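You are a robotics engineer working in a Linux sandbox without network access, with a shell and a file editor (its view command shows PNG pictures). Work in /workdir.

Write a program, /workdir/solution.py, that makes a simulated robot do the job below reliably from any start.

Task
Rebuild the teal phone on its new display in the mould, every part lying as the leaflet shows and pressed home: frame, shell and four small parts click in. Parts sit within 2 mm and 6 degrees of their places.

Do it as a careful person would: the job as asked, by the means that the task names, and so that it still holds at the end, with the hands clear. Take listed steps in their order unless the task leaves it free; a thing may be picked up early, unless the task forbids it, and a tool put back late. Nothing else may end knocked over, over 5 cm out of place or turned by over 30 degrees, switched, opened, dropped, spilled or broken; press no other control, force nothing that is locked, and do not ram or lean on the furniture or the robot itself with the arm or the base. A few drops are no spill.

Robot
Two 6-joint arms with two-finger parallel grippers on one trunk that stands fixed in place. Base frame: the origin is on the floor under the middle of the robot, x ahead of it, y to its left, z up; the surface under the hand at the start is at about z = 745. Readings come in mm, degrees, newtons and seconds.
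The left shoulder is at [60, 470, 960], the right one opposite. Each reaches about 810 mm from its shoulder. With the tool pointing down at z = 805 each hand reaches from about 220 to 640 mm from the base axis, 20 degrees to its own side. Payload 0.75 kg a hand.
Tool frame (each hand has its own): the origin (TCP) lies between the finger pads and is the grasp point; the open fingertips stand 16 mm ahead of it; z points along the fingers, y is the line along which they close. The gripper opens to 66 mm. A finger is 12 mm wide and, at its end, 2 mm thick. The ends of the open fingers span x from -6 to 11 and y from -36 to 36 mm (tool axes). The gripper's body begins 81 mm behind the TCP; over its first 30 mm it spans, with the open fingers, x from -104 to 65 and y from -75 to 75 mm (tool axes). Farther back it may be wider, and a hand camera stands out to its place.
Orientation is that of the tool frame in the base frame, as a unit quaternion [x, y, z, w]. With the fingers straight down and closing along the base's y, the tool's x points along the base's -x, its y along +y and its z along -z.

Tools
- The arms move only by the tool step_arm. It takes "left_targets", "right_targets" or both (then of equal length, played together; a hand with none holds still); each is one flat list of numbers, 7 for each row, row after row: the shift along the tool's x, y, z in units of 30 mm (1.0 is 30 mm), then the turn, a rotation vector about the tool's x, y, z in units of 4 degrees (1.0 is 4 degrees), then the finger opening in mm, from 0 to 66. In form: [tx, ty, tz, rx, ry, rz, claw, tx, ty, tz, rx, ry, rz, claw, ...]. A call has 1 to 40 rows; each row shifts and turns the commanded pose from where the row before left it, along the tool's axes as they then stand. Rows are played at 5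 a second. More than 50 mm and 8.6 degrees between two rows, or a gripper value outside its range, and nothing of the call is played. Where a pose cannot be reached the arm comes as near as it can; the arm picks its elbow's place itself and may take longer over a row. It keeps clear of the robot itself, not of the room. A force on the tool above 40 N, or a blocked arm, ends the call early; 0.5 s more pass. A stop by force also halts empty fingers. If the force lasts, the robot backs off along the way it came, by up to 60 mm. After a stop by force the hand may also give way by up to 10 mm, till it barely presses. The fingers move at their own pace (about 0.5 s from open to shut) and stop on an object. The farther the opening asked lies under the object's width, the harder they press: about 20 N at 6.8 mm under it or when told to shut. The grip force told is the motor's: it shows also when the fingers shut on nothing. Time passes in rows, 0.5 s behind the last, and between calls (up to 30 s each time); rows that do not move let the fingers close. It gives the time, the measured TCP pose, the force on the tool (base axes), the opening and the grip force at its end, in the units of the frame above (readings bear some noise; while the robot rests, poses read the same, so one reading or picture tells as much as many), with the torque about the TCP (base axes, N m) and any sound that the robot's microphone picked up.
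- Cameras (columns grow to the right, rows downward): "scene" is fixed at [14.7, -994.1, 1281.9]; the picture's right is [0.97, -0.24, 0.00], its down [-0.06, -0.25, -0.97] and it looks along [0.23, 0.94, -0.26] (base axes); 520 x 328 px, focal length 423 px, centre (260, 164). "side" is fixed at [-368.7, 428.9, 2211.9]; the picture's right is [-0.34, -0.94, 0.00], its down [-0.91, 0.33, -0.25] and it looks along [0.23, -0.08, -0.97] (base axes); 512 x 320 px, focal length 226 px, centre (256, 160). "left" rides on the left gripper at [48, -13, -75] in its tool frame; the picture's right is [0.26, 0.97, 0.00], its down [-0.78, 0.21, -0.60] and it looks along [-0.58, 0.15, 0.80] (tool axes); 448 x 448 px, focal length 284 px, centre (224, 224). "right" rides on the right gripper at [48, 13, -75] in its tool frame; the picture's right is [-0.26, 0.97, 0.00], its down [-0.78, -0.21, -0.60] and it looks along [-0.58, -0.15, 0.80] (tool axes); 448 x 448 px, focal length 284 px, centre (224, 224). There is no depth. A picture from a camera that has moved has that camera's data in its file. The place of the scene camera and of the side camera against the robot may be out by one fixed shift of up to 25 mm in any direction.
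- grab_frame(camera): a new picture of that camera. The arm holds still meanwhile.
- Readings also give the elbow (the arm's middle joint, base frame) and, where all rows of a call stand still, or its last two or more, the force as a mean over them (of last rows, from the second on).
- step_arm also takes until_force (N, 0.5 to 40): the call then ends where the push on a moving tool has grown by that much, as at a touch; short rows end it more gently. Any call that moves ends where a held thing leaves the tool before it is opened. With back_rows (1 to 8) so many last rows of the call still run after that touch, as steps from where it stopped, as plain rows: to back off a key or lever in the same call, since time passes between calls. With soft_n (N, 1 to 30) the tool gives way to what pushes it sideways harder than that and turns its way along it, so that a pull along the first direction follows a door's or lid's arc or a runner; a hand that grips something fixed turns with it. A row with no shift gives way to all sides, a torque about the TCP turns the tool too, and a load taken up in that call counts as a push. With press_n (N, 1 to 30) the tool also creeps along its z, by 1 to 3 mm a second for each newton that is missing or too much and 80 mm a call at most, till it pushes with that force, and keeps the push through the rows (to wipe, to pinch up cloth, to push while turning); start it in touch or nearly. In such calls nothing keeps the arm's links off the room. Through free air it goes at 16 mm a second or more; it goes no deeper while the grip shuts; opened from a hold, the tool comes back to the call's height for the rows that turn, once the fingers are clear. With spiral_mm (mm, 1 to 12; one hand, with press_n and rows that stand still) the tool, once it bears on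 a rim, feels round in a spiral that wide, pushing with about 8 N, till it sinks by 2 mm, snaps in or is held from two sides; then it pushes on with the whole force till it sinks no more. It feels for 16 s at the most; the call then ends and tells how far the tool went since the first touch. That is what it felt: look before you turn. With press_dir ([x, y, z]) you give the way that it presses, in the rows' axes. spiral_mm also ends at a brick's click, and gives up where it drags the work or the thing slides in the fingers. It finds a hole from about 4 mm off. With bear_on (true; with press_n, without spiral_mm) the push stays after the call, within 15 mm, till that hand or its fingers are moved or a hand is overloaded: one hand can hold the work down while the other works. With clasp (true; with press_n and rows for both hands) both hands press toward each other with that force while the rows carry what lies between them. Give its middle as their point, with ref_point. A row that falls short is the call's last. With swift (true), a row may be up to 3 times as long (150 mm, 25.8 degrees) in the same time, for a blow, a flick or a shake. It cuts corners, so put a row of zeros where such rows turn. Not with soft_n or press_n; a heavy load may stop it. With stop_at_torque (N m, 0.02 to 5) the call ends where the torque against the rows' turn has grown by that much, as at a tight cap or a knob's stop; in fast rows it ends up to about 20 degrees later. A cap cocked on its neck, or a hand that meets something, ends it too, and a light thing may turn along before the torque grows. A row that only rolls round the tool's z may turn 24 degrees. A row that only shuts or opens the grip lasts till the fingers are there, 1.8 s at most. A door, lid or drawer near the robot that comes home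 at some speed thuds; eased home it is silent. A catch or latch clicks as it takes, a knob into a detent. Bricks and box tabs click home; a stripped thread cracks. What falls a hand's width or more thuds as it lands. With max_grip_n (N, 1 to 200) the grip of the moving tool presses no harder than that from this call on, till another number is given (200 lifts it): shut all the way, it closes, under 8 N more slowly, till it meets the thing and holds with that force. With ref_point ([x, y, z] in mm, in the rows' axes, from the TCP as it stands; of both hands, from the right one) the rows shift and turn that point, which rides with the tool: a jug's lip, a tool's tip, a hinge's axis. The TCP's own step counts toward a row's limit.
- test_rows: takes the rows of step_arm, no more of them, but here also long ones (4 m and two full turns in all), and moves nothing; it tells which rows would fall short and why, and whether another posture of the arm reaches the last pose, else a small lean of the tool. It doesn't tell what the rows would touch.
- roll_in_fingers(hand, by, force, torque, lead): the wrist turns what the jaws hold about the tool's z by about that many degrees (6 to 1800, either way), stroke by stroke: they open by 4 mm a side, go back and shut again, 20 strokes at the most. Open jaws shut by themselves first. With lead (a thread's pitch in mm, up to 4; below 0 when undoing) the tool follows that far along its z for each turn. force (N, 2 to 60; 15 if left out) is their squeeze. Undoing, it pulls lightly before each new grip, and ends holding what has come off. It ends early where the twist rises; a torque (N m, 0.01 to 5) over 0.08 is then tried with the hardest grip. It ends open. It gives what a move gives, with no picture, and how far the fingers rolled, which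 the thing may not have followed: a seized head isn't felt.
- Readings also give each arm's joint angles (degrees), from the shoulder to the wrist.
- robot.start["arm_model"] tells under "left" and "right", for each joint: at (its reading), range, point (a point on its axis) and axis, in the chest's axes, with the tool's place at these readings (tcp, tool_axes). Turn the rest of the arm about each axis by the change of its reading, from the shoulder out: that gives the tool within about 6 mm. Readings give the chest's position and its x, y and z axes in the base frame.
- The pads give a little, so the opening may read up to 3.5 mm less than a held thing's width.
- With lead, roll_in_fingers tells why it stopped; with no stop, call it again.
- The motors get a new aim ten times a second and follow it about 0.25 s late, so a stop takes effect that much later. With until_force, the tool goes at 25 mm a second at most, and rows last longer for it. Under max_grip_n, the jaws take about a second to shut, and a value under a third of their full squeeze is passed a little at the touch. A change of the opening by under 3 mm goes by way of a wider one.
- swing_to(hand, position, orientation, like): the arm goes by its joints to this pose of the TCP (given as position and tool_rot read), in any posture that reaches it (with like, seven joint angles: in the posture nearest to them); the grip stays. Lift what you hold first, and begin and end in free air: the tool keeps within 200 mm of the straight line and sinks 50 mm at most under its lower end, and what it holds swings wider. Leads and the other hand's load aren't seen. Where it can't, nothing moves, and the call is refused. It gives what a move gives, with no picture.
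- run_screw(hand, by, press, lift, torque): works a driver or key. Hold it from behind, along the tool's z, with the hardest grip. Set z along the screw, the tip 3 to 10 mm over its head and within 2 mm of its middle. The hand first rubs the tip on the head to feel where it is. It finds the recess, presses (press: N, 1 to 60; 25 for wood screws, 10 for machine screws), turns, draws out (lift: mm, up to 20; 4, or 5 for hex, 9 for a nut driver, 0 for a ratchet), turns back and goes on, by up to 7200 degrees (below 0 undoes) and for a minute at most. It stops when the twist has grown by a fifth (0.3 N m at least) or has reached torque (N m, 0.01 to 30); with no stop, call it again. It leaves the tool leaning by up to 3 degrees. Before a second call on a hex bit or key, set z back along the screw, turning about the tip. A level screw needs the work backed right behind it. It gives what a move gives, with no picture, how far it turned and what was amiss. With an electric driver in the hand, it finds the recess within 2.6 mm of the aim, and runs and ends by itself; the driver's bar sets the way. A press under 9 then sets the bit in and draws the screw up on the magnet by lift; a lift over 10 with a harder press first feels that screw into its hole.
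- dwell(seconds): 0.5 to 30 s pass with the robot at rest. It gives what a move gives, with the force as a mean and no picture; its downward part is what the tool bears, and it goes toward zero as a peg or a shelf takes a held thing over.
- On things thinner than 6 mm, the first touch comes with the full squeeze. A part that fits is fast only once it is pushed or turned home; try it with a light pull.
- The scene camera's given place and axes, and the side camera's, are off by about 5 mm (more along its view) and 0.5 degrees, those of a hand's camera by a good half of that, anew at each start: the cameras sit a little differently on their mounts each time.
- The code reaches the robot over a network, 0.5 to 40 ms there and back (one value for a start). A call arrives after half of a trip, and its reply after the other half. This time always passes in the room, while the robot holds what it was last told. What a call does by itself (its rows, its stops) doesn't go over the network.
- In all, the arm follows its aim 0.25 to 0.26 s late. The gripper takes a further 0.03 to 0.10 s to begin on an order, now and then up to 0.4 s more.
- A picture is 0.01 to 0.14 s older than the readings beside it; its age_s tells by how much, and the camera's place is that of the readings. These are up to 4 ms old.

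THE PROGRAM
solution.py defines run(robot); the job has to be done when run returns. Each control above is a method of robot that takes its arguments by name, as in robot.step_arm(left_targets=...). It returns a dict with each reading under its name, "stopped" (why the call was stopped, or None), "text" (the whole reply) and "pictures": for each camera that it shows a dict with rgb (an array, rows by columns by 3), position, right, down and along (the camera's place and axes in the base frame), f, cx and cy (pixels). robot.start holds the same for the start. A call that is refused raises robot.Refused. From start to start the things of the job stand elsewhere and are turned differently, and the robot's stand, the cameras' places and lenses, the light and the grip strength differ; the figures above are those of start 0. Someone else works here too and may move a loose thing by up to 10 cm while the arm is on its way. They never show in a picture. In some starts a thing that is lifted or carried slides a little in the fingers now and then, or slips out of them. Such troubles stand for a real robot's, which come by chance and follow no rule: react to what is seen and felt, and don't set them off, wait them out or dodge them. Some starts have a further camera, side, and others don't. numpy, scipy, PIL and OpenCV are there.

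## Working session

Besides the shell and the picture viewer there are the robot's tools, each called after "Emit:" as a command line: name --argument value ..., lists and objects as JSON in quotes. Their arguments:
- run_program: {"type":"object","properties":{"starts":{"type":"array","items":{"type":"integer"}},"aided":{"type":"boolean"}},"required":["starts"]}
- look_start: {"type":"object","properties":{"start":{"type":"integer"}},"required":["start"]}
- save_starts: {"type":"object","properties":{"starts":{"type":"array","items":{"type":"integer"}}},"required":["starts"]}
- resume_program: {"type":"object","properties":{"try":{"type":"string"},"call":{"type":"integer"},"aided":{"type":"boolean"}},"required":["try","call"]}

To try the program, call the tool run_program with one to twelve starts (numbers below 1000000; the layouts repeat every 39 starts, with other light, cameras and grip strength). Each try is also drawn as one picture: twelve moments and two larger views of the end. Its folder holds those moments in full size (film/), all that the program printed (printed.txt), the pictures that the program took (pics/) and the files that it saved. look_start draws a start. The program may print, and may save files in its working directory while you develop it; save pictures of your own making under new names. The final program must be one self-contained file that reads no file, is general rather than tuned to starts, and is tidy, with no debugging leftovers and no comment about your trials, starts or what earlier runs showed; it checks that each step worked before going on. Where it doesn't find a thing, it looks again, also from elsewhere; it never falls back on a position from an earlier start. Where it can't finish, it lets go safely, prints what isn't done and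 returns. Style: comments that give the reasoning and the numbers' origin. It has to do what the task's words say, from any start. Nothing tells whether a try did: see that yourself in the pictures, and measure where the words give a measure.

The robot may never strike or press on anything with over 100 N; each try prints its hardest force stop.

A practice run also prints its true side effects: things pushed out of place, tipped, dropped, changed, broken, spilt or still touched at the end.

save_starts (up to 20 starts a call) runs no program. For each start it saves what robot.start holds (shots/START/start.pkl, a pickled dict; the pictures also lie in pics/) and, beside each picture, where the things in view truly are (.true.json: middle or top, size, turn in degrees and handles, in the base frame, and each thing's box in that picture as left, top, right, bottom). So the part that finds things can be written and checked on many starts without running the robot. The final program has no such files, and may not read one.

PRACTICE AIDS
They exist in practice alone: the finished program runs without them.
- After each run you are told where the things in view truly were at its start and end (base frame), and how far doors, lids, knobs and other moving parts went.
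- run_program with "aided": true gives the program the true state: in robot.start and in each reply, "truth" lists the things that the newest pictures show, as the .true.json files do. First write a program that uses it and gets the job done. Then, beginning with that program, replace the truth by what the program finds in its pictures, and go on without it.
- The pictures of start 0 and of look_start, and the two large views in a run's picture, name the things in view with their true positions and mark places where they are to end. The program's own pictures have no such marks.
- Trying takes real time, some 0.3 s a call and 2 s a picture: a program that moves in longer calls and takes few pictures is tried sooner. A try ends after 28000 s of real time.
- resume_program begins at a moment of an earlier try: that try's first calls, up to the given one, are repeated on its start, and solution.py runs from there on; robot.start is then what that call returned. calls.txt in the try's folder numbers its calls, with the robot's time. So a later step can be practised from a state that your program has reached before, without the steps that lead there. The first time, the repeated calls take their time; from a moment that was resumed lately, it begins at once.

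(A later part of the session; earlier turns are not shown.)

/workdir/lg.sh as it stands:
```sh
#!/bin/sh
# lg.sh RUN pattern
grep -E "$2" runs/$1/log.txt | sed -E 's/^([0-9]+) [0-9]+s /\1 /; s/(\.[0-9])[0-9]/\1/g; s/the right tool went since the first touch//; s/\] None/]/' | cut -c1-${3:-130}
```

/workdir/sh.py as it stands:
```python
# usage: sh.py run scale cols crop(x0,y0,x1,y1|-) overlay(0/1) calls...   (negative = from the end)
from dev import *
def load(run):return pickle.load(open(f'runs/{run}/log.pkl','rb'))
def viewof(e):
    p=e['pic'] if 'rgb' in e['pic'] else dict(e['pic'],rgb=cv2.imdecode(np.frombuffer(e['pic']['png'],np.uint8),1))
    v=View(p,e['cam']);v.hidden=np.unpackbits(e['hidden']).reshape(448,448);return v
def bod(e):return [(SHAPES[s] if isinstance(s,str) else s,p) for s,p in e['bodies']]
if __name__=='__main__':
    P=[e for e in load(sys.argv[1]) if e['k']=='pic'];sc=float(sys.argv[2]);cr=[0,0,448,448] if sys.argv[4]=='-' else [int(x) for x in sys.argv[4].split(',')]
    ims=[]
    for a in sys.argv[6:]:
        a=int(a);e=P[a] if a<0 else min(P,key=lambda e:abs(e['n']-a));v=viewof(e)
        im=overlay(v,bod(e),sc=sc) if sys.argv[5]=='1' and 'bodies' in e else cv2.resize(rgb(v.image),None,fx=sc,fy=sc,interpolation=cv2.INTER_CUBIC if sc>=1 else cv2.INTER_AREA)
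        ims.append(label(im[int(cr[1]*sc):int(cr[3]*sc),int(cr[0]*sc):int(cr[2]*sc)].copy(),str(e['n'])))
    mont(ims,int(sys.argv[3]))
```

Emit:
run_program --starts '[20,21,22,23,24,25,27,28]' --aided true

```text
start 20: the program ran to its end; ended at 2789 s after 2105 calls; force stops 0; side effects: none; picture: runs/035_start20/film.png
truly, at the start (base frame, mm): small display middle [376.0, 387.0, 759.0], turned -106.0 degrees; earpiece middle [364.0, -111.0, 760.0], turned -96.0 degrees; selfie camera middle [359.0, -157.0, 760.0], turned -96.0 degrees; vibration motor middle [369.0, -65.0, 760.0], turned -96.0 degrees; main board middle [501.0, -85.0, 759.0], turned -96.0 degrees; charging board middle [496.0, -141.0, 760.0], turned -96.0 degrees; headphone jack middle [354.0, -209.0, 760.0], turned -96.0 degrees; slim battery middle [488.0, -215.0, 760.0], turned -96.0 degrees; mid frame middle [462.0, 363.0, 760.0], turned -106.0 degrees; main camera middle [425.0, -71.0, 760.0], turned -96.0 degrees; shield lid middle [419.0, -123.0, 759.0], turned -96.0 degrees; loudspeaker middle [413.0, -177.0, 760.0], turned -96.0 degrees; teal phone shell middle [549.0, 339.0, 762.0], turned -106.0 degrees; camera glass middle [408.0, -228.0, 759.0], turned -96.0 degrees; module rest middle [438.0, -151.0, 751.0], turned -96.0 degrees; panel rest middle [462.0, 363.0, 751.0], turned -106.0 degrees
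truly, at the end (base frame, mm): small display middle [509.0, 101.0, 768.0], turned -94.0 degrees; main board middle [511.0, 135.0, 772.0], turned -94.0 degrees; mid frame middle [509.0, 101.0, 771.0], turned -94.0 degrees; teal phone shell middle [509.0, 101.0, 774.0], turned -94.0 degrees; camera glass middle [526.0, 139.0, 778.0], turned -106.0 degrees; panel rest middle [462.0, 363.0, 751.0], turned -106.0 degrees; module rest middle [442.0, -157.0, 751.0], turned -97.0 degrees; display mould middle [509.0, 101.0, 758.0], turned -94.0 degrees; red phone middle [650.0, -675.0, 785.0], turned -90.0 degrees

start 21: the program ran to its end; ended at 1821 s after 1586 calls; force stops 0; side effects: none; picture: runs/035_start21/film.png
truly, at the start (base frame, mm): small display middle [506.0, 313.0, 759.0], turned -69.0 degrees; earpiece middle [433.0, -117.0, 760.0], turned -86.0 degrees; selfie camera middle [436.0, -163.0, 760.0], turned -86.0 degrees; vibration motor middle [430.0, -72.0, 760.0], turned -86.0 degrees; main board middle [564.0, -69.0, 759.0], turned -86.0 degrees; charging board middle [568.0, -125.0, 760.0], turned -86.0 degrees; headphone jack middle [439.0, -215.0, 760.0], turned -86.0 degrees; slim battery middle [573.0, -199.0, 760.0], turned -86.0 degrees; mid frame middle [590.0, 345.0, 760.0], turned -69.0 degrees; main camera middle [486.0, -68.0, 760.0], turned -86.0 degrees; shield lid middle [489.0, -120.0, 759.0], turned -86.0 degrees; loudspeaker middle [493.0, -174.0, 760.0], turned -86.0 degrees; teal phone shell middle [675.0, 378.0, 762.0], turned -69.0 degrees; camera glass middle [496.0, -226.0, 759.0], turned -86.0 degrees; module rest middle [513.0, -144.0, 751.0], turned -86.0 degrees; panel rest middle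 [590.0, 345.0, 751.0], turned -69.0 degrees
truly, at the end (base frame, mm): small display middle [592.0, 108.0, 768.0], turned -94.0 degrees; main board middle [594.0, 142.0, 772.0], turned -94.0 degrees; slim battery middle [591.0, 100.0, 773.0], turned -94.0 degrees; mid frame middle [592.0, 108.0, 771.0], turned -94.0 degrees; teal phone shell middle [592.0, 108.0, 774.0], turned -94.0 degrees; camera glass middle [608.0, 147.0, 778.0], turned -94.0 degrees; panel rest middle [583.0, 346.0, 751.0], turned -68.0 degrees; module rest middle [516.0, -148.0, 751.0], turned -87.0 degrees; display mould middle [591.0, 108.0, 758.0], turned -94.0 degrees

start 22: the program ran to its end; ended at 2086 s after 1750 calls; force stops 0; side effects: none; picture: runs/035_start22/film.png
truly, at the start (base frame, mm): small display middle [435.0, 360.0, 759.0], turned -97.0 degrees; earpiece middle [480.0, -134.0, 760.0], turned -97.0 degrees; selfie camera middle [474.0, -180.0, 760.0], turned -97.0 degrees; vibration motor middle [486.0, -89.0, 760.0], turned -97.0 degrees; main board middle [618.0, -112.0, 759.0], turned -97.0 degrees; charging board middle [611.0, -167.0, 760.0], turned -97.0 degrees; headphone jack middle [467.0, -231.0, 760.0], turned -97.0 degrees; slim battery middle [601.0, -241.0, 760.0], turned -97.0 degrees; mid frame middle [525.0, 350.0, 760.0], turned -97.0 degrees; main camera middle [541.0, -96.0, 760.0], turned -97.0 degrees; shield lid middle [535.0, -147.0, 759.0], turned -97.0 degrees; loudspeaker middle [528.0, -201.0, 760.0], turned -97.0 degrees; teal phone shell middle [614.0, 339.0, 762.0], turned -97.0 degrees; camera glass middle [521.0, -253.0, 759.0], turned -97.0 degrees; panel rest middle [525.0, 350.0, 751.0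], turned -97.0 degrees; display mould middle [510.0, 105.0, 758.0], turned -90.0 degrees
truly, at the end (base frame, mm): small display middle [508.0, 99.0, 768.0], turned -93.0 degrees; main board middle [510.0, 133.0, 772.0], turned -93.0 degrees; slim battery middle [508.0, 90.0, 773.0], turned -94.0 degrees; mid frame middle [508.0, 99.0, 771.0], turned -93.0 degrees; teal phone shell middle [508.0, 99.0, 774.0], turned -94.0 degrees; camera glass middle [525.0, 138.0, 778.0], turned -82.0 degrees; panel rest middle [522.0, 349.0, 751.0], turned -97.0 degrees; module rest middle [554.0, -179.0, 751.0], turned -98.0 degrees; display mould middle [508.0, 99.0, 758.0], turned -93.0 degrees; red phone middle [650.0, -675.0, 785.0], turned -90.0 degrees

start 23: the program ran to its end; ended at 3481 s after 1967 calls; force stops 0; side effects: none; picture: runs/035_start23/film.png
truly, at the start (base frame, mm): small display middle [370.0, 386.0, 759.0], turned -91.0 degrees; earpiece middle [475.0, -114.0, 760.0], turned -59.0 degrees; selfie camera middle [499.0, -154.0, 760.0], turned -59.0 degrees; vibration motor middle [451.0, -75.0, 760.0], turned -59.0 degrees; main board middle [569.0, -11.0, 759.0], turned -59.0 degrees; charging board middle [598.0, -59.0, 760.0], turned -59.0 degrees; headphone jack middle [526.0, -198.0, 760.0], turned -59.0 degrees; slim battery middle [636.0, -122.0, 760.0], turned -59.0 degrees; mid frame middle [460.0, 384.0, 760.0], turned -91.0 degrees; main camera middle [499.0, -46.0, 760.0], turned -59.0 degrees; shield lid middle [526.0, -91.0, 759.0], turned -59.0 degrees; loudspeaker middle [554.0, -137.0, 760.0], turned -59.0 degrees; teal phone shell middle [550.0, 382.0, 762.0], turned -91.0 degrees; camera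 glass middle [581.0, -181.0, 759.0], turned -59.0 degrees; module rest middle [558.0, -102.0, 751.0], turned -59.0 degrees; panel rest middle [460.0, 384.0, 751.0], turned -91.0 degrees
truly, at the end (base frame, mm): small display middle [511.0, 150.0, 768.0], turned -94.0 degrees; earpiece middle [516.0, 205.0, 772.0], turned -94.0 degrees; selfie camera middle [499.0, 206.0, 773.0], turned -94.0 degrees; vibration motor middle [533.0, 204.0, 772.0], turned -97.0 degrees; main board middle [513.0, 184.0, 772.0], turned -94.0 degrees; charging board middle [509.0, 101.0, 772.0], turned -96.0 degrees; slim battery middle [627.0, -166.0, 760.0], turned -73.0 degrees; mid frame middle [511.0, 150.0, 771.0], turned -94.0 degrees; main camera middle [527.0, 188.0, 773.0], turned -93.0 degrees; shield lid middle [504.0, 188.0, 772.0], turned -93.0 degrees; loudspeaker middle [489.0, 102.0, 773.0], turned -94.0 degrees; teal phone shell middle [550.0, 382.0, 762.0], turned -91.0 degrees; panel rest middle [460.0, 384.0, 751.0], turned -91.0 degrees; display mould middle [511.0, 150.0, 758.0], turned -94.0 degrees; red phone middle [650.0, -625.0, 785.0], turned -90.0 degrees; module rest middle [557.0, -126.0, 751.0], turned -73.0 degrees

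start 24: the program ran to its end; ended at 1933 s after 1600 calls; force stops 0; side effects: none; picture: runs/035_start24/film.png
truly, at the start (base frame, mm): small display middle [437.0, 400.0, 759.0], turned -109.0 degrees; main board middle [655.0, -66.0, 759.0], turned -97.0 degrees; slim battery middle [639.0, -195.0, 760.0], turned -97.0 degrees; mid frame middle [522.0, 370.0, 760.0], turned -109.0 degrees; teal phone shell middle [608.0, 341.0, 762.0], turned -109.0 degrees; red phone middle [650.0, -675.0, 785.0], turned -90.0 degrees; yellow phone middle [650.0, -765.0, 785.0], turned -90.0 degrees; display mould middle [510.0, 105.0, 758.0], turned -90.0 degrees; panel rest middle [522.0, 370.0, 751.0], turned -109.0 degrees
truly, at the end (base frame, mm): small display middle [508.0, 101.0, 768.0], turned -95.0 degrees; main board middle [510.0, 135.0, 772.0], turned -95.0 degrees; slim battery middle [507.0, 92.0, 773.0], turned -95.0 degrees; mid frame middle [508.0, 101.0, 771.0], turned -95.0 degrees; teal phone shell middle [508.0, 101.0, 774.0], turned -95.0 degrees; camera glass middle [525.0, 139.0, 778.0], turned -106.0 degrees; panel rest middle [519.0, 370.0, 751.0], turned -109.0 degrees; display mould middle [507.0, 100.0, 758.0], turned -95.0 degrees; module rest middle [576.0, -144.0, 751.0], turned -96.0 degrees; red phone middle [650.0, -675.0, 785.0], turned -90.0 degrees

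start 25: the program ran to its end; ended at 1635 s after 1455 calls; force stops 0; side effects: none; picture: runs/035_start25/film.png
truly, at the start (base frame, mm): small display middle [466.0, 347.0, 759.0], turned -98.0 degrees; earpiece middle [493.0, -93.0, 760.0], turned -106.0 degrees; selfie camera middle [480.0, -138.0, 760.0], turned -106.0 degrees; vibration motor middle [506.0, -49.0, 760.0], turned -106.0 degrees; main board middle [633.0, -92.0, 759.0], turned -106.0 degrees; charging board middle [617.0, -146.0, 760.0], turned -106.0 degrees; headphone jack middle [466.0, -188.0, 760.0], turned -106.0 degrees; slim battery middle [597.0, -217.0, 760.0], turned -106.0 degrees; mid frame middle [555.0, 334.0, 760.0], turned -98.0 degrees; main camera middle [559.0, -65.0, 760.0], turned -106.0 degrees; shield lid middle [545.0, -115.0, 759.0], turned -106.0 degrees; loudspeaker middle [530.0, -167.0, 760.0], turned -106.0 degrees; teal phone shell middle [644.0, 321.0, 762.0], turned -98.0 degrees; camera glass middle [516.0, -217.0, 759.0], turned -106.0 degrees; panel rest middle [555.0, 334.0, 751.0], turned -98.0 degrees; module rest middle [559.0, -146.0, 751.0], turned -106.0 degrees
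truly, at the end (base frame, mm): small display middle [507.0, 99.0, 768.0], turned -94.0 degrees; main board middle [509.0, 133.0, 772.0], turned -94.0 degrees; slim battery middle [506.0, 91.0, 773.0], turned -95.0 degrees; mid frame middle [507.0, 99.0, 771.0], turned -94.0 degrees; teal phone shell middle [507.0, 99.0, 774.0], turned -94.0 degrees; camera glass middle [524.0, 138.0, 778.0], turned -84.0 degrees; panel rest middle [555.0, 332.0, 751.0], turned -99.0 degrees; module rest middle [561.0, -148.0, 751.0], turned -106.0 degrees; display mould middle [506.0, 99.0, 758.0], turned -94.0 degrees; red phone middle [650.0, -675.0, 785.0], turned -90.0 degrees

start 27: the program ran to its end; ended at 2094 s after 1764 calls; force stops 0; side effects: none; picture: runs/035_start27/film.png
truly, at the start (base frame, mm): small display middle [349.0, 363.0, 759.0], turned -96.0 degrees; earpiece middle [473.0, -92.0, 760.0], turned -83.0 degrees; selfie camera middle [479.0, -138.0, 760.0], turned -83.0 degrees; vibration motor middle [468.0, -47.0, 760.0], turned -83.0 degrees; main board middle [602.0, -37.0, 759.0], turned -83.0 degrees; charging board middle [608.0, -93.0, 760.0], turned -83.0 degrees; headphone jack middle [485.0, -190.0, 760.0], turned -83.0 degrees; slim battery middle [617.0, -166.0, 760.0], turned -83.0 degrees; mid frame middle [439.0, 354.0, 760.0], turned -96.0 degrees; main camera middle [524.0, -40.0, 760.0], turned -83.0 degrees; shield lid middle [530.0, -92.0, 759.0], turned -83.0 degrees; loudspeaker middle [536.0, -146.0, 760.0], turned -83.0 degrees; teal phone shell middle [528.0, 345.0, 762.0], turned -96.0 degrees; camera glass middle [542.0, -197.0, 759.0], turned -83.0 degrees; display mould middle [510.0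, 105.0, 758.0], turned -90.0 degrees; panel rest middle [439.0, 354.0, 751.0], turned -96.0 degrees
truly, at the end (base frame, mm): small display middle [514.0, 107.0, 768.0], turned -94.0 degrees; main board middle [516.0, 141.0, 772.0], turned -94.0 degrees; slim battery middle [513.0, 98.0, 773.0], turned -94.0 degrees; mid frame middle [514.0, 107.0, 771.0], turned -94.0 degrees; teal phone shell middle [514.0, 107.0, 774.0], turned -94.0 degrees; camera glass middle [531.0, 146.0, 778.0], turned -106.0 degrees; panel rest middle [439.0, 354.0, 751.0], turned -96.0 degrees; display mould middle [513.0, 107.0, 758.0], turned -94.0 degrees; module rest middle [549.0, -123.0, 751.0], turned -83.0 degrees; red phone middle [650.0, -675.0, 785.0], turned -90.0 degrees

start 28: the program ran to its end; ended at 2127 s after 1413 calls; force stops 0; side effects: none; picture: runs/035_start28/film.png
truly, at the start (base frame, mm): small display middle [480.0, 343.0, 759.0], turned -74.0 degrees; earpiece middle [444.0, -82.0, 760.0], turned -105.0 degrees; selfie camera middle [432.0, -126.0, 760.0], turned -105.0 degrees; main board middle [584.0, -79.0, 759.0], turned -105.0 degrees; charging board middle [569.0, -133.0, 760.0], turned -105.0 degrees; headphone jack middle [418.0, -176.0, 760.0], turned -105.0 degrees; slim battery middle [549.0, -204.0, 760.0], turned -105.0 degrees; mid frame middle [566.0, 369.0, 760.0], turned -74.0 degrees; main camera middle [510.0, -52.0, 760.0], turned -105.0 degrees; shield lid middle [496.0, -102.0, 759.0], turned -105.0 degrees; loudspeaker middle [482.0, -154.0, 760.0], turned -105.0 degrees; teal phone shell middle [652.0, 394.0, 762.0], turned -74.0 degrees; camera glass middle [468.0, -205.0, 759.0], turned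 -105.0 degrees; display mould middle [560.0, 105.0, 758.0], turned -90.0 degrees; panel rest middle [566.0, 369.0, 751.0], turned -74.0 degrees; module rest middle [511.0, -133.0, 751.0], turned -105.0 degrees
truly, at the end (base frame, mm): small display middle [538.0, 102.0, 768.0], turned -94.0 degrees; earpiece middle [544.0, 157.0, 772.0], turned -94.0 degrees; selfie camera middle [527.0, 158.0, 773.0], turned -94.0 degrees; vibration motor middle [560.0, 156.0, 772.0], turned -88.0 degrees; main board middle [540.0, 136.0, 772.0], turned -94.0 degrees; charging board middle [536.0, 53.0, 772.0], turned -97.0 degrees; headphone jack middle [558.0, 29.0, 761.0], turned -127.0 degrees; slim battery middle [550.0, -206.0, 760.0], turned -105.0 degrees; mid frame middle [538.0, 102.0, 771.0], turned -94.0 degrees; main camera middle [554.0, 141.0, 773.0], turned -93.0 degrees; shield lid middle [531.0, 140.0, 772.0], turned -94.0 degrees; loudspeaker middle [516.0, 54.0, 773.0], turned -94.0 degrees; teal phone shell middle [652.0, 394.0, 762.0], turned -74.0 degrees; panel rest middle [566.0, 369.0, 751.0], turned -74.0 degrees; module rest middle [512.0, -135.0, 751.0], turned -105.0 degrees; display mould middle [538.0, 102.0, 758.0], turned -94.0 degrees
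```

```bash
cd /workdir; cp -r src src_v8; for s in 20 21 22 23 24 25 27 28; do echo == $s; ./lg.sh 035_start$s "FINISHED|STUCK|CRASH|TROUBLE|MEND|SPRUNG|pop|STRAY|MISSED|DROPTEST|turn |pull " 140 | sed -E 's/\[0.0 0.0 0.0\] //; s/ \[7[0-9.]+, 7.*//'; done; python3 nu.py 035;  python3 ins.py 035 | grep seated | cut -c1-110
```

```text
== 20
186 TROUBLE frame Astray [449.0 306.1 764.5]
204 STRAY frame panels [453.7 301.2 757.0] [-0.3 10.5 0.0] -106.1 up T [454.0, 305.0, 759.0] yaw -105.0 tilt 10
341 DROPTEST vib 10 12
342 TROUBLE vib Astray [331.8 -17.7 783.3]
357 STRAY vib mould [332.4 -17.6 757.1] -95.7 up T [331.0, -15.0, 761.0] yaw -95.0 tilt 0
382 DROPTEST vib 0 3
383 TROUBLE vib Astray [330.1 -16.5 779.6]
392 STRAY vib mould [329.4 -15.8 756.7] -92.4 up T [329.0, -12.0, 761.0] yaw -92.0 tilt 0
476 DROPTEST selfie 0 18
477 TROUBLE selfie Astray [372.2 -287.0 766.4]
496 STRAY selfie modules [412.0 -275.2 746.8] -59.1 up T [414.0, -271.0, 752.0] yaw 122.0 tilt 0
533 DROPTEST selfie 5 18
534 TROUBLE selfie Astray [348.5 -208.3 758.0]
553 STRAY selfie modules [348.7 -208.4 747.1] -45.5 up T [350.0, -205.0, 752.0] yaw 135.0 tilt 0
794 DROPTEST main 12 15
795 TROUBLE main Astray [335.5 -39.7 780.9]
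810 STRAY main mould [357.1 -38.2 751.0] [-18.1 -2.7 -0.4] -96.3 up T [357.0, -34.0, 755.0] yaw -96.0 tilt 18
846 TROUBLE main Astray [381.1 -41.8 744.6]
855 STRAY main mould [382.6 -42.0 742.1] -96.6 up T [382.0, -38.0, 746.0] yaw -96.0 tilt 0
883 TROUBLE main Astray [293.2 -12.2 784.3]
895 STRAY main mould [353.8 -26.7 751.6] [-18.8 -3.8 -0.6] -98.9 up T [353.0, -23.0, 755.0] yaw -98.0 tilt 19
979 DROPTEST shield 2 17
980 TROUBLE shield Astray [385.5 -231.3 767.9]
997 STRAY shield modules [386.4 -231.8 746.8] -112.4 up T [388.0, -227.0, 751.0] yaw -112.0 tilt 0
1184 DROPTEST charge 2 16
1185 TROUBLE charge Astray [460.5 -240.3 768.4]
1202 STRAY charge modules [460.3 -239.6 746.7] -78.8 up T [462.0, -235.0, 752.0] yaw -78.0 tilt 0
1313 DROPTEST speaker 12 15
1314 TROUBLE speaker Astray [292.6 -134.7 780.6]
1331 STRAY speaker mould [308.6 -174.8 742.6] 30.0 False T [309.0, -171.0, 747.0] yaw -150.0 tilt 180
1377 TROUBLE speaker Astray [315.1 -193.8 748.0]
1386 STRAY speaker modules [315.0 -195.5 742.6] 0.1 False T [316.0, -192.0, 747.0] yaw -179.0 tilt 180
1386 turn speaker [315.0 -195.5 742.6] 0.1 180.0 [34.9 48.3 85.2 21.7 81.7 24.7] [70.5 31.3 132.4 -94.3 44.6 157.9]
1410 TROUBLE speaker Trouble it found no way there; nothing moved
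1422 TROUBLE speaker Astray [271.2 -249.1 750.9]
1431 STRAY speaker modules [272.3 -249.4 742.6] [0.0 0.0 -0.0] 0.7 False T [274.0, -246.0, 747.0] yaw -178.0 tilt 180
1431 turn speaker [272.3 -249.4 742.6] 0.7 90.0 [20.7 25.5 145.6 99.3 37.7 13.7] [61.0 44.2 98.6 -21.9 81.8 162.3]
1465 STRAY speaker modules [271.4 -250.9 742.9] -88.5 True T [273.0, -248.0, 751.0] yaw -179.0 tilt 90
1465 turn speaker [271.4 -250.9 742.9] -88.5 180.0 [19.9 25.4 145.7 97.7 38.0 13.8] [61.2 44.1 99.3 -22.3 81.1 162.3]
1495 TROUBLE speaker Astray [272.0 -246.5 746.4]
1504 STRAY speaker modules [271.8 -248.3 743.2] 1.5 up T [273.0, -245.0, 747.0] yaw -178.0 tilt 0
1546 DROPTEST speaker 4 9
1547 TROUBLE speaker Astray [288.6 -177.9 757.4]
1560 STRAY speaker mould [287.8 -178.8 743.3] -34.4 up T [288.0, -176.0, 747.0] yaw 146.0 tilt 0
1697 TEXT ['heard: pop']
1724 MEND frame
1777 DROPTEST batt 1 21
1778 TROUBLE batt Astray [499.7 -303.5 769.0]
1795 STRAY batt modules [499.5 -303.6 756.5] -96.1 up T [501.0, -299.0, 760.0] yaw -96.0 tilt 0
2104 FINISHED 5 14
== 21
142 TROUBLE display Astray [370.3 176.5 752.4]
158 STRAY display mould [369.3 184.1 744.5] -76.5 up T [372.0, 182.0, 746.0] yaw -77.0 tilt 0
265 DROPTEST frame 10 28
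266 TROUBLE frame Astray [429.4 252.1 762.9]
283 STRAY frame panels [428.9 252.5 744.1] -81.0 up T [433.0, 249.0, 747.0] yaw -81.0 tilt 0
831 DROPTEST cam 13 14
832 TROUBLE cam Astray [312.0 -15.8 782.6]
847 STRAY cam mould [312.9 -15.7 770.4] -83.7 up T [316.0, -21.0, 775.0] yaw -83.0 tilt 13
957 DROPTEST charge 10 16
958 TROUBLE charge Astray [398.1 -134.9 756.7]
975 STRAY charge mould [397.7 -135.0 744.3] -83.6 up T [399.0, -139.0, 747.0] yaw -84.0 tilt 0
1335 DROPTEST shell 29 31
1336 TROUBLE shell Astray [292.0 2.5 787.8]
1355 STRAY shell mould [292.2 7.4 771.9] [-1.1 -6.4 -0.0] -72.9 up T [295.0, 5.0, 776.0] yaw -73.0 tilt 6
1586 FINISHED 6 14
== 22
237 TROUBLE frame Astray [287.7 -29.9 795.8]
255 STRAY frame mould [300.5 -35.3 769.5] [3.0 -0.0 0.0] -88.2 up T [280.0, -41.0, 773.0] yaw -89.0 tilt 3
639 DROPTEST ear 0 18
640 TROUBLE ear Astray [366.6 -246.2 773.4]
659 STRAY ear modules [365.6 -246.2 759.9] -82.2 up T [372.0, -262.0, 760.0] yaw -84.0 tilt 0
768 DROPTEST main 7 17
769 TROUBLE main Astray [418.9 -103.2 760.5]
784 STRAY main modules [418.3 -103.3 745.0] -82.8 up T [430.0, -121.0, 746.0] yaw -85.0 tilt 0
811 DROPTEST main 2 10
812 TROUBLE main Astray [393.1 -83.7 756.5]
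825 STRAY main mould [393.3 -82.7 745.0] -81.3 up T [405.0, -99.0, 746.0] yaw -83.0 tilt 0
1083 DROPTEST charge 14 18
1084 TROUBLE charge Astray [336.0 -55.6 766.5]
1101 STRAY charge mould [336.9 -53.7 745.4] -98.2 up T [349.0, -68.0, 747.0] yaw -100.0 tilt 0
1393 TROUBLE batt Astray [487.6 -302.3 767.1]
1411 STRAY batt modules [477.1 -286.2 758.5] [12.8 -1.9 0.2] -92.0 up T [481.0, -304.0, 757.0] yaw -94.0 tilt 12
1750 FINISHED 6 14
== 23
444 DROPTEST ear 16 16
445 TROUBLE ear Astray [290.6 11.9 784.3]
462 STRAY ear mould [288.3 11.4 769.4] [0.0 0.0 -0.0] -56.3 up T [282.0, 14.0, 774.0] yaw -56.0 tilt 6
484 DROPTEST ear 0 3
485 TROUBLE ear Astray [286.7 10.9 783.3]
494 STRAY ear mould [286.0 10.9 769.4] -58.2 up T [280.0, 14.0, 774.0] yaw -58.0 tilt 12
588 DROPTEST main 15 15
589 TROUBLE main Astray [278.5 -10.6 783.9]
604 STRAY main mould [280.1 -12.1 771.3] [0.4 -8.7 0.0] -92.8 up T [274.0, -9.0, 774.0] yaw -92.0 tilt 8
628 MISSED 55.4
632 TROUBLE main Astray [280.5 -12.5 771.2]
641 STRAY main mould [279.8 -12.1 771.4] [0.4 -8.9 0.0] -92.3 up T [273.0, -9.0, 774.0] yaw -92.0 tilt 8
666 MISSED 56.9
670 TROUBLE main Astray [279.2 -12.4 771.3]
679 STRAY main mould [279.9 -12.5 771.5] [0.6 -9.4 0.0] -92.4 up T [274.0, -9.0, 774.0] yaw -92.0 tilt 8
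704 MISSED 55.3
708 TROUBLE main Astray [280.3 -12.6 771.3]
717 STRAY main mould [279.6 -12.4 771.4] [0.2 -9.2 0.0] -91.6 up T [273.0, -9.0, 774.0] yaw -91.0 tilt 8
742 MISSED 55.5
746 TROUBLE main Astray [279.1 -12.6 771.3]
755 STRAY main mould [279.1 -12.5 771.3] [0.1 -9.0 0.0] -91.1 up T [273.0, -9.0, 774.0] yaw -91.0 tilt 8
779 MISSED 55.2
782 TROUBLE main Astray [278.7 -12.8 771.2]
791 STRAY main mould [279.0 -12.6 771.3] [0.0 -9.0 0.0] -91.1 up T [273.0, -9.0, 774.0] yaw -91.0 tilt 8
816 MISSED 57.2
820 TROUBLE main Astray [278.7 -12.7 771.1]
829 STRAY main mould [279.6 -12.5 771.3] [0.3 -9.0 0.0] -91.2 up T [274.0, -9.0, 774.0] yaw -91.0 tilt 8
854 MISSED 55.1
858 TROUBLE main Astray [280.5 -12.5 771.2]
867 STRAY main mould [280.3 -12.1 771.2] [0.1 -8.4 0.0] -91.2 up T [274.0, -9.0, 774.0] yaw -91.0 tilt 8
892 MISSED 58.5
895 TROUBLE main Astray [280.2 -12.2 771.1]
904 STRAY main mould [279.9 -11.5 771.3] [0.0 -8.4 0.0] -90.9 up T [274.0, -8.0, 774.0] yaw -90.0 tilt 8
928 MISSED 54.9
932 TROUBLE main Astray [279.9 -11.2 771.3]
941 STRAY main mould [280.3 -13.6 771.4] [0.1 -9.3 0.0] -90.4 up T [274.0, -11.0, 774.0] yaw -90.0 tilt 9
965 MISSED 54.9
968 TROUBLE main Astray [280.7 -14.3 771.4]
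977 STRAY main mould [280.0 -13.4 771.5] [-0.0 -9.3 -0.0] -90.2 up T [273.0, -10.0, 774.0] yaw -90.0 tilt 9
1001 MISSED 56.8
1005 TROUBLE main Astray [279.4 -13.4 771.5]
1014 STRAY main mould [279.6 -13.3 771.6] [0.2 -9.2 0.0] -90.3 up T [274.0, -10.0, 774.0] yaw -90.0 tilt 9
1462 DROPTEST jack 12 14
1463 TROUBLE jack Astray [318.4 -134.8 784.1]
1480 STRAY jack mould [333.0 -140.4 744.1] 173.2 up T [328.0, -137.0, 748.0] yaw 173.0 tilt 90
1491 pull jack [1.2 0.4 3.3] 7.5 [17.0 -9.3]
1494 TROUBLE jack Astray [333.0 -140.4 744.1]
1503 STRAY jack mould [332.9 -140.4 744.1] -96.0 True T [328.0, -137.0, 748.0] yaw 173.0 tilt 90
1514 pull jack [1.8 0.7 3.5] 4.7 [17.0 -1.2]
1518 TROUBLE jack Astray [332.9 -140.4 744.1]
1527 STRAY jack mould [333.5 -139.7 744.3] [2.0 4.0 -0.0] -96.1 True T [328.0, -136.0, 748.0] yaw 173.0 tilt 90
1538 pull jack [1.6 0.3 3.5] 5.0 [16.4 -2.0]
1542 TROUBLE jack Astray [333.5 -139.7 744.3]
1551 STRAY jack mould [333.7 -139.3 744.3] [0.7 5.9 -0.0] -96.2 True T [328.0, -136.0, 748.0] yaw 173.0 tilt 90
1562 pull jack [1.3 0.0 3.4] 8.0 [16.3 -2.4]
1566 TROUBLE jack Astray [333.7 -139.3 744.3]
1575 STRAY jack mould [333.6 -139.4 744.3] [0.2 4.5 -0.0] -96.0 True T [328.0, -136.0, 748.0] yaw 173.0 tilt 90
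1586 pull jack [1.3 0.7 3.5] 7.7 [16.4 -2.3]
1590 TROUBLE jack Astray [333.6 -139.4 744.3]
1789 STRAY jack mould [262.5 -96.0 773.2] 88.8 up T [328.0, -136.0, 748.0] yaw 173.0 tilt 90
1805 MISSED 0.1
1809 TROUBLE jack Astray [261.5 -99.3 773.2]
1840 STRAY jack mould [241.9 -51.5 756.3] 87.6 False T [328.0, -136.0, 748.0] yaw 173.0 tilt 90
1861 MISSED 0.0
1864 TROUBLE jack Astray [242.6 -51.6 756.3]
1915 STUCK Stuck('the headphone jack was not found')
1967 FINISHED 4 10
== 24
213 DROPTEST frame 22 26
214 TROUBLE frame Astray [291.5 29.8 783.8]
231 STRAY frame mould [291.7 33.8 768.2] [-0.0 -21.9 -0.0] -87.7 up T [284.0, 29.0, 771.0] yaw -88.0 tilt 22
322 DROPTEST vib 7 13
323 TROUBLE vib Astray [315.7 -80.8 782.3]
338 STRAY vib mould [316.2 -80.5 757.5] -95.3 up T [320.0, -81.0, 761.0] yaw -107.0 tilt 0
1018 DROPTEST jack 2 14
1019 TROUBLE jack Astray [361.3 -312.8 763.2]
1034 STRAY jack modules [361.4 -312.5 746.5] -84.7 up T [368.0, -313.0, 752.0] yaw -85.0 tilt 0
1090 TEXT ['heard: pop']
1117 MEND frame
1183 DROPTEST batt 16 21
1184 TROUBLE batt Astray [278.0 -147.9 788.4]
1201 STRAY batt mould [272.4 -159.3 751.2] [-5.6 13.3 0.6] -109.5 up T [278.0, -160.0, 755.0] yaw -109.0 tilt 14
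1227 DROPTEST batt 1 6
1228 TROUBLE batt Astray [275.2 -141.5 780.5]
1239 STRAY batt mould [272.4 -156.5 751.4] [-1.5 16.9 0.2] -93.0 up T [278.0, -157.0, 755.0] yaw -93.0 tilt 17
1369 DROPTEST shell 20 28
1370 TROUBLE shell Astray [323.2 108.6 782.2]
1387 STRAY shell mould [323.3 108.4 752.3] [-0.8 -6.2 -0.0] -96.6 up T [316.0, 103.0, 756.0] yaw -97.0 tilt 6
1600 FINISHED 5 14
== 25
118 DROPTEST display 11 24
119 TROUBLE display Astray [379.2 175.8 760.6]
136 STRAY display mould [380.0 176.5 745.0] -100.9 up T [371.0, 172.0, 746.0] yaw -101.0 tilt 0
395 DROPTEST selfie 9 19
396 TROUBLE selfie Astray [315.4 -137.4 765.4]
415 STRAY selfie mould [315.0 -139.7 744.9] -96.6 up T [330.0, -145.0, 747.0] yaw -98.0 tilt 0
457 DROPTEST selfie 5 10
458 TROUBLE selfie Astray [277.7 -63.4 785.3]
471 STRAY selfie mould [277.6 -58.6 769.4] -85.6 up T [294.0, -64.0, 773.0] yaw -86.0 tilt 0
962 DROPTEST speaker 9 16
963 TROUBLE speaker Astray [320.1 -199.3 764.8]
980 STRAY speaker modules [320.5 -198.4 745.9] -86.1 up T [333.0, -205.0, 747.0] yaw -87.0 tilt 0
1455 FINISHED 6 14
== 27
292 DROPTEST vib 9 12
293 TROUBLE vib Astray [321.1 -28.7 781.3]
308 STRAY vib mould [319.4 -28.3 769.1] -83.1 up T [318.0, -27.0, 772.0] yaw -83.0 tilt 0
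332 DROPTEST vib 1 3
333 TROUBLE vib Astray [323.3 -19.3 780.7]
342 STRAY vib mould [319.1 -18.9 768.8] -100.8 up T [317.0, -17.0, 772.0] yaw -113.0 tilt 0
443 DROPTEST selfie 15 18
444 TROUBLE selfie Astray [304.4 -38.8 779.4]
463 STRAY selfie mould [304.6 -39.4 767.8] -83.8 up T [303.0, -37.0, 773.0] yaw -84.0 tilt 0
1011 DROPTEST speaker 8 15
1012 TROUBLE speaker Astray [316.0 -206.9 756.8]
1029 STRAY speaker modules [316.0 -207.2 742.5] -82.3 up T [314.0, -205.0, 747.0] yaw -82.0 tilt 0
1067 DROPTEST speaker 6 7
1068 TROUBLE speaker Astray [304.9 -99.2 786.9]
1079 STRAY speaker mould [334.9 -109.3 755.9] 7.8 False T [333.0, -108.0, 761.0] yaw -172.0 tilt 180
1119 TROUBLE speaker Astray [313.8 -177.7 746.5]
1130 STRAY speaker mould [314.4 -178.3 742.6] [0.0 0.0 -0.0] 15.5 False T [333.0, -108.0, 761.0] yaw -172.0 tilt 180
1130 turn speaker [314.4 -178.3 742.6] 15.5 180.0 [40.3 52.6 75.8 15.6 89.0 19.1] [67.7 30.1 136.9 -116.5 41.0 164.2]
1164 STRAY speaker mould [316.5 -177.0 742.6] 14.7 True T [317.0, -176.0, 754.0] yaw -163.0 tilt 90
1164 turn speaker [316.5 -177.0 742.6] 14.7 180.0 [39.9 53.1 74.7 15.9 89.5 19.7] [67.7 31.2 135.9 -115.9 41.2 164.3]
1189 TROUBLE speaker Trouble it found no way there; nothing moved
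1201 TROUBLE speaker Astray [262.1 -235.1 751.2]
1210 STRAY speaker modules [262.5 -235.1 742.7] -164.2 up T [261.0, -233.0, 747.0] yaw 16.0 tilt 0
1325 DROPTEST jack 14 14
1326 TROUBLE jack Astray [340.9 -88.7 787.3]
1343 STRAY jack mould [359.6 -101.8 756.3] 99.2 up T [357.0, -100.0, 761.0] yaw 98.0 tilt 0
1364 DROPTEST jack 1 16
1365 TROUBLE jack Astray [362.8 -105.5 784.5]
1374 STRAY jack mould [363.5 -105.2 756.4] 80.5 up T [360.0, -103.0, 761.0] yaw 79.0 tilt 0
1763 FINISHED 6 14
== 28
385 DROPTEST selfie 17 18
386 TROUBLE selfie Astray [278.4 -3.0 779.6]
405 STRAY selfie mould [278.9 -3.1 768.2] -77.2 up T [284.0, -5.0, 773.0] yaw -78.0 tilt 0
634 DROPTEST shield 7 17
635 TROUBLE shield Astray [368.5 -137.6 769.1]
652 STRAY shield mould [368.7 -138.1 743.1] -87.0 up T [372.0, -140.0, 746.0] yaw -87.0 tilt 0
840 DROPTEST charge 12 16
841 TROUBLE charge Astray [366.7 -115.2 780.2]
858 STRAY charge mould [367.2 -114.6 743.3] -100.2 up T [371.0, -116.0, 747.0] yaw -101.0 tilt 0
956 TROUBLE speaker Astray [392.6 -241.3 764.0]
972 STRAY speaker modules [392.8 -245.7 749.2] -86.4 up T [396.0, -248.0, 752.0] yaw -87.0 tilt 0
1100 DROPTEST jack 13 14
1101 TROUBLE jack Astray [324.3 -96.7 784.1]
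1118 STRAY jack mould [325.1 -96.6 755.7] -88.0 up T [328.0, -98.0, 761.0] yaw -87.0 tilt 0
1130 pull jack [1.5 0.6 2.0] 8.6 [40.8 3.0]
1137 TROUBLE jack Astray [355.0 -94.4 755.7]
1146 STRAY jack mould [327.5 -94.9 755.7] -86.4 up T [331.0, -97.0, 761.0] yaw -87.0 tilt 0
1157 pull jack [0.5 0.3 2.3] 3.0 [38.3 1.3]
1164 TROUBLE jack Astray [357.5 -93.9 755.7]
1359 STUCK Stuck('the headphone jack was not found')
1413 FINISHED 4 10
035_start20
    selfie GSGSG>(1.5,-0.0)t13 nnP>(-1.5,0.1)t13 nP>H
    shield GSG>(0.4,-0.2)t0 *t>H >H
    cam G*>H >H
    speaker GSGSGSGSGSGSG>(-0.1,0.4)t0 *t>H G!>H
035_start21
    cam GSG>(0.5,0.5)t0 *t>H
    glass G>(0.1,-0.1)t0 *t>H
035_start22
    selfie G>(0.5,0.1)t11 nP>H
035_start23
    main GS>(-0.2,-2.0)t8 MS>(-0.4,-1.9)t8 MS>(-0.5,-1.9)t8 MS>(-0.6,-1.9)t8 MS>(-0.7,-1.6)t8 MS>(-0.7,-1.3)t8 MS>(-0.9,-1.2)t8 MS>(-0.9,-1.1)t8 MS>(-0.9,-1.0)t8 MS>(1.0,-1.4)t9 MS>(0.9,-1.3)t9 MS>(0.8,-1.6)t9 G>H
035_start24
    shield G>(0.5,-0.6)t0 t*>H >H
    cam G*>H >H
    speaker G*>H GSG!>(-0.0,0.2)t2
035_start25
035_start27
    glass G>(-0.3,-0.2)t0 *t>H
035_start28
    speaker GSG>(0.2,0.1)t0 *t>H
display: seated n=8 z -0.48±0.07 [-0.53,-0.34] aside max 0.62 tilt max 0.3 share min 0.78 views {4}
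frame: seated n=8 z -0.75±0.05 [-0.83,-0.64] aside max 0.43 tilt max 0.6 share min 0.73 views {4}
vib: seated n=8 z -0.58±0.07 [-0.71,-0.51] aside max 0.84 tilt max 4.8 share min 0.75 views {4}
selfie: seated n=8 z -0.28±0.09 [-0.45,-0.11] aside max 0.46 tilt max 2.3 share min 0.51 views {4}
ear: seated n=8 z 0.02±0.09 [-0.10,0.16] aside max 0.62 tilt max 5.5 share min 0.89 views {4}
main: seated n=8 z -0.01±0.07 [-0.13,0.07] aside max 0.76 tilt max 0.9 share min 0.75 views {4}
shield: seated n=10 z -0.15±0.05 [-0.24,-0.09] aside max 0.99 tilt max 1.3 share min 0.88 views {4}
cam: seated n=10 z -0.03±0.07 [-0.11,0.10] aside max 1.01 tilt max 3.5 share min 0.69 views {4}
charge: seated n=8 z -0.16±0.07 [-0.30,-0.03] aside max 0.77 tilt max 2.0 share min 0.69 views {4}
speaker: seated n=9 z -0.30±0.09 [-0.48,-0.16] aside max 0.27 tilt max 2.5 share min 0.71 views {4}
jack: seated n=6 z -0.02±0.15 [-0.19,0.24] aside max 0.90 tilt max 2.5 share min 0.80 views {4}
batt: seated n=6 z -0.29±0.09 [-0.41,-0.15] aside max 0.83 tilt max 0.6 share min 0.76 views {4}
shell: seated n=6 z -0.88±0.10 [-1.01,-0.74] aside max 0.72 tilt max 0.4 share min 0.59 views {4}
glass: seated n=6 z -0.38±0.06 [-0.47,-0.27] aside max 0.26 tilt max 2.9 share min 0.91 views {4}
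```

```bash
cd /workdir && for x in "20 1660 1760" "24 1060 1150"; do set -- $x; echo == $1; awk -v a=$2 -v b=$3 '$1>=a && $1<=b' runs/035_start$1/log.txt | grep -vE " fix | phone " | sed -E 's/^([0-9]+) [0-9]+s /\1 /; s/\.0([],])/\1/g' | cut -c1-170; done
```

```text
== 20
1663 at part jack [0.28 -0.38 -0.11 -0.18 -0.04 0.17] 0.10 -3.50
1665 gripped -0.35 [-0.65 0.03 -0.06]
1683 carried 14 z -2.36 1.06 xy 2.34
1685 measure jack 0.64 9 [0.11 0.00 0.03 0.00 0.06 -0.00]
1685 measure jack 0.62 10 [-1.14 0.01 2.25 -0.00 -11.7 -0.01]
1688 measure jack 0.64 9 [0.13 -0.00 0.03 -0.00 0.03 0.00]
1688 measure jack 0.75 12 [-1.01 0.02 2.08 -0.01 -12.3 -0.02]
1694 at lead jack [-0.21 -0.24 1.25] 3.80
1694 down [-0.21 -0.24 1.25] 3.80
1695 relaxed [-0.04 -0.39 1.25] -2.20
1696 measure jack 0.60 9 [-0.15 0.00 -0.01 0.00 -0.50 -0.00]
1696 measure jack 0.67 10 [-0.10 -0.00 0.48 0.00 -3.00 -0.00]
1696 seen [-0.33 -0.10 -0.07] T [310, -90, 772] yaw -87.0 tilt 1 [770, 775]
1697 TEXT ['heard: pop'] None
1697 opened 7.10
1708 measure speaker 0.83 258 [0.02 0.04 -0.48 0.97 -0.31 0.94]
1708 INSPECT speaker 0.83 [0.02 0.04 -0.48 0.97 -0.31 0.94] 0.20 4 T [273, -90, 773] yaw 94.0 tilt 1 [770, 775]
1716 measure cam 0.75 174 [0.17 0.64 0.08 3.08 1.62 2.78]
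1716 INSPECT cam 0.75 [0.17 0.64 0.08 3.08 1.62 2.78] 0.93 4 T [300, 1, 773] yaw -85.0 tilt 0 [771, 776]
1724 measure shield 0.89 404 [-0.03 0.41 -0.18 -0.65 -1.10 0.26]
1724 INSPECT shield 0.89 [-0.03 0.41 -0.18 -0.65 -1.10 0.26] 0.48 4 T [277, -3, 772] yaw -86.0 tilt 0 [771, 774]
1724 MEND frame
1731 touch frame [-0.03 0.19 0.81] 3.15
1732   press 5.05
1733   press 4.85
1734   press 8.05
1746 measure jack 0.80 119 [0.02 -0.29 -0.19 -2.18 -1.24 2.94]
1746 INSPECT jack 0.80 [0.02 -0.29 -0.19 -2.18 -1.24 2.94] 0.65 4 T [311, -91, 772] yaw -86.0 tilt 0 [770, 775]
1746 DONE jack
1746 grasp batt [0.00 0.00 2.00] 180.00 43.20 55.20 True None
1746 goal [289.0 -51.0 769.7] -87.33
1760 measure batt 0.98 121 [0.15 0.70 0.00 0.00 -0.00 -0.19]
== 24
1073 carried 12 z -1.97 1.83 xy 2.03
1075 measure jack 0.62 8 [-0.15 -0.00 -0.03 0.00 -0.14 -0.00]
1075 measure jack 0.93 14 [-2.03 -0.01 3.62 0.01 -11.4 0.01]
1078 measure jack 0.62 8 [-0.16 -0.00 -0.04 0.00 -0.13 -0.01]
1078 measure jack 0.88 14 [-1.54 0.00 2.80 0.00 -12.8 -0.01]
1084 at lead jack [0.25 -0.55 0.19] -0.30
1087 down [-0.41 -0.10 -0.71] 4.10
1088 relaxed [-0.44 -0.03 -0.61] -2.70
1089 measure jack 0.67 8 [-0.41 -0.00 -0.06 -0.00 -0.83 0.01]
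1089 measure jack 0.64 7 [-0.46 0.00 0.32 -0.00 -2.65 0.00]
1089 seen [-0.08 -0.15 -0.50] T [294, -99, 773] yaw -88.0 tilt 0 [771, 775]
1090 TEXT ['heard: pop'] None
1090 opened 6.60
1101 measure speaker 0.81 253 [-0.02 0.24 -0.20 3.20 0.22 0.53]
1101 INSPECT speaker 0.81 [-0.02 0.24 -0.20 3.20 0.22 0.53] 0.34 4 T [256, -99, 773] yaw -87.0 tilt 2 [770, 775]
1109 measure cam 0.77 178 [0.25 -0.29 -0.06 0.17 1.07 0.64]
1109 INSPECT cam 0.77 [0.25 -0.29 -0.06 0.17 1.07 0.64] 0.37 4 T [285, -9, 773] yaw -88.0 tilt 0 [771, 776]
1117 measure shield 0.92 418 [0.11 -0.25 -0.10 -0.63 -0.89 -0.11]
1117 INSPECT shield 0.92 [0.11 -0.25 -0.10 -0.63 -0.89 -0.11] 0.26 4 T [262, -11, 772] yaw -89.0 tilt 0 [771, 774]
1117 MEND frame
1125 touch frame [0.29 0.29 -0.15] 5.30
1126   press 8.50
1138 measure jack 0.84 125 [-0.50 0.06 -0.16 -0.25 -0.53 1.56]
1138 INSPECT jack 0.84 [-0.50 0.06 -0.16 -0.25 -0.53 1.56] 0.62 4 T [294, -99, 772] yaw -87.0 tilt 0 [770, 775]
1138 DONE jack
1138 grasp batt [0.00 0.00 2.00] 180.00 43.20 55.20 True None
1138 goal [266.8 -57.2 768.6] -87.71
```

```bash
cd /workdir && cat al.py; python3 al.py 035_24 1078 1095 jack speaker frame display charge 2>&1 | cut -c1-220
```

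```text
# al.py run a b : arm log between calls
from sh import *
L=load(sys.argv[1].replace('_','_start'));a,b=int(sys.argv[2]),int(sys.argv[3])
class R:start={'chest position':[0,0,959.9]}
for e in L:
    if e['k']=='arm' and a<=e['n']<=b:
        A=Arm.__new__(Arm);A.shoulder=np.array([60,-470 if e['h']=='right' else 470,959.9])
        print(e['n'],np.round(carry(e['tool'],TIP),1),'F',e['F'],'op',e['op'],e['ff'],'lag',np.round(A.joints(e['cmd'])-A.joints(e['pose']),2))
    if e['k']=='truth' and a<=e['n']<=b and len(sys.argv)>4:
        print(e['n'],[(t['name'][-7:],t['centre'],t['tilt']) for t in e['things'] if any(k in t['name'] for k in sys.argv[4:])])
1078 [('display', [272.0, -49.0, 768.0], 0), ('ne jack', [299.0, -97.0, 788.0], 0), ('d frame', [272.0, -49.0, 771.0], 0), ('speaker', [256.0, -99.0, 773.0], 0), ('y mould', [272.0, -48.0, 758.0], 0)]
1079 [291.6 -98.8 781. ] F [1.2 0.9 3. ] op 6.2 8.3 lag [ 0.09 -0.3   0.04  0.29 -0.2  -0.28]
1080 [290.3 -98.8 777.7] F [0.7 1.2 3.1] op 6.2 8.3 lag [ 0.04 -0.23  0.05  0.33 -0.17 -0.35]
1081 [289.1 -98.8 774. ] F [1.1 1.6 3.3] op 6.2 9.1 lag [-0.03 -0.33  0.15  0.33 -0.17 -0.43]
1082 [ 288.1 -100.   772.5] F [0.3 1.6 2.1] op 6.2 8.6 lag [-0.05 -0.3   0.04  0.3  -0.2  -0.43]
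1083 [ 287.9 -100.2  772.1] F [-0.3 -0.1  3. ] op 6.2 8.5 lag [-0.06 -0.2  -0.02  0.3  -0.24 -0.44]
1084 [ 288.  -100.1  770.7] F [1.2 0.8 2.7] op 6.2 8.5 lag [-0.05 -0.28  0.01  0.3  -0.19 -0.44]
1085 [288.1 -99.9 770.1] F [ 0.7 -0.4  3.1] op 6.2 8.9 lag [-0.02 -0.21 -0.06  0.19 -0.06 -0.32]
1086 [288.3 -99.6 769.9] F [0.6 0.2 5.2] op 6.2 8.4 lag [-0.07 -0.19  0.08  0.34 -0.24 -0.47]
1087 [288.4 -99.5 769.8] F [0.1 0.7 7.1] op 6.2 8.2 lag [-0.02 -0.05  0.02  0.22 -0.18 -0.35]
1088 [288.5 -99.5 769.9] F [0.1 0.8 0.3] op 6.2 8.4 lag [ 0.06 -1.06 -0.33 -0.15  0.01  0.16]
1089 [('display', [272.0, -48.0, 768.0], 0), ('ne jack', [294.0, -99.0, 773.0], 0), ('d frame', [272.0, -48.0, 771.0], 0), ('speaker', [256.0, -98.0, 772.0], 0), ('y mould', [272.0, -48.0, 758.0], 0)]
1090 [288.9 -99.2 770.5] F [ 2.6  3.4 -0.7] op 12.8 0.0 lag [ 0.05 -0.98 -0.36 -0.08  0.18  0.1 ]
1091 [288.7 -99.1 774. ] F [ 2.8  3.7 -4.3] op 12.8 0.0 lag [ 0.02 -1.82 -0.3  -0.08  0.04  0.07]
1092 [288.7 -99.4 776.4] F [ 2.4  3.6 -4.5] op 12.8 0.1 lag [ 0.04 -1.89 -0.32 -0.08  0.09  0.1 ]
1093 [288.7 -99.3 791.8] F [ 0.2  0.3 -5.9] op 12.8 0.0 lag [ 0.04 -1.8  -0.94 -0.05  0.43  0.06]
1094 [246.5 -80.9 790.5] F [-3.4 -7.6  0.5] op 66.1 0.1 lag [-0.16 -0.2  -1.24 -0.05  0.51  0.07]
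1095 [('display', [272.0, -49.0, 768.0], 0), ('d frame', [272.0, -49.0, 771.0], 0), ('speaker', [256.0, -99.0, 773.0], 2), ('y mould', [273.0, -48.0, 758.0], 0)]
```

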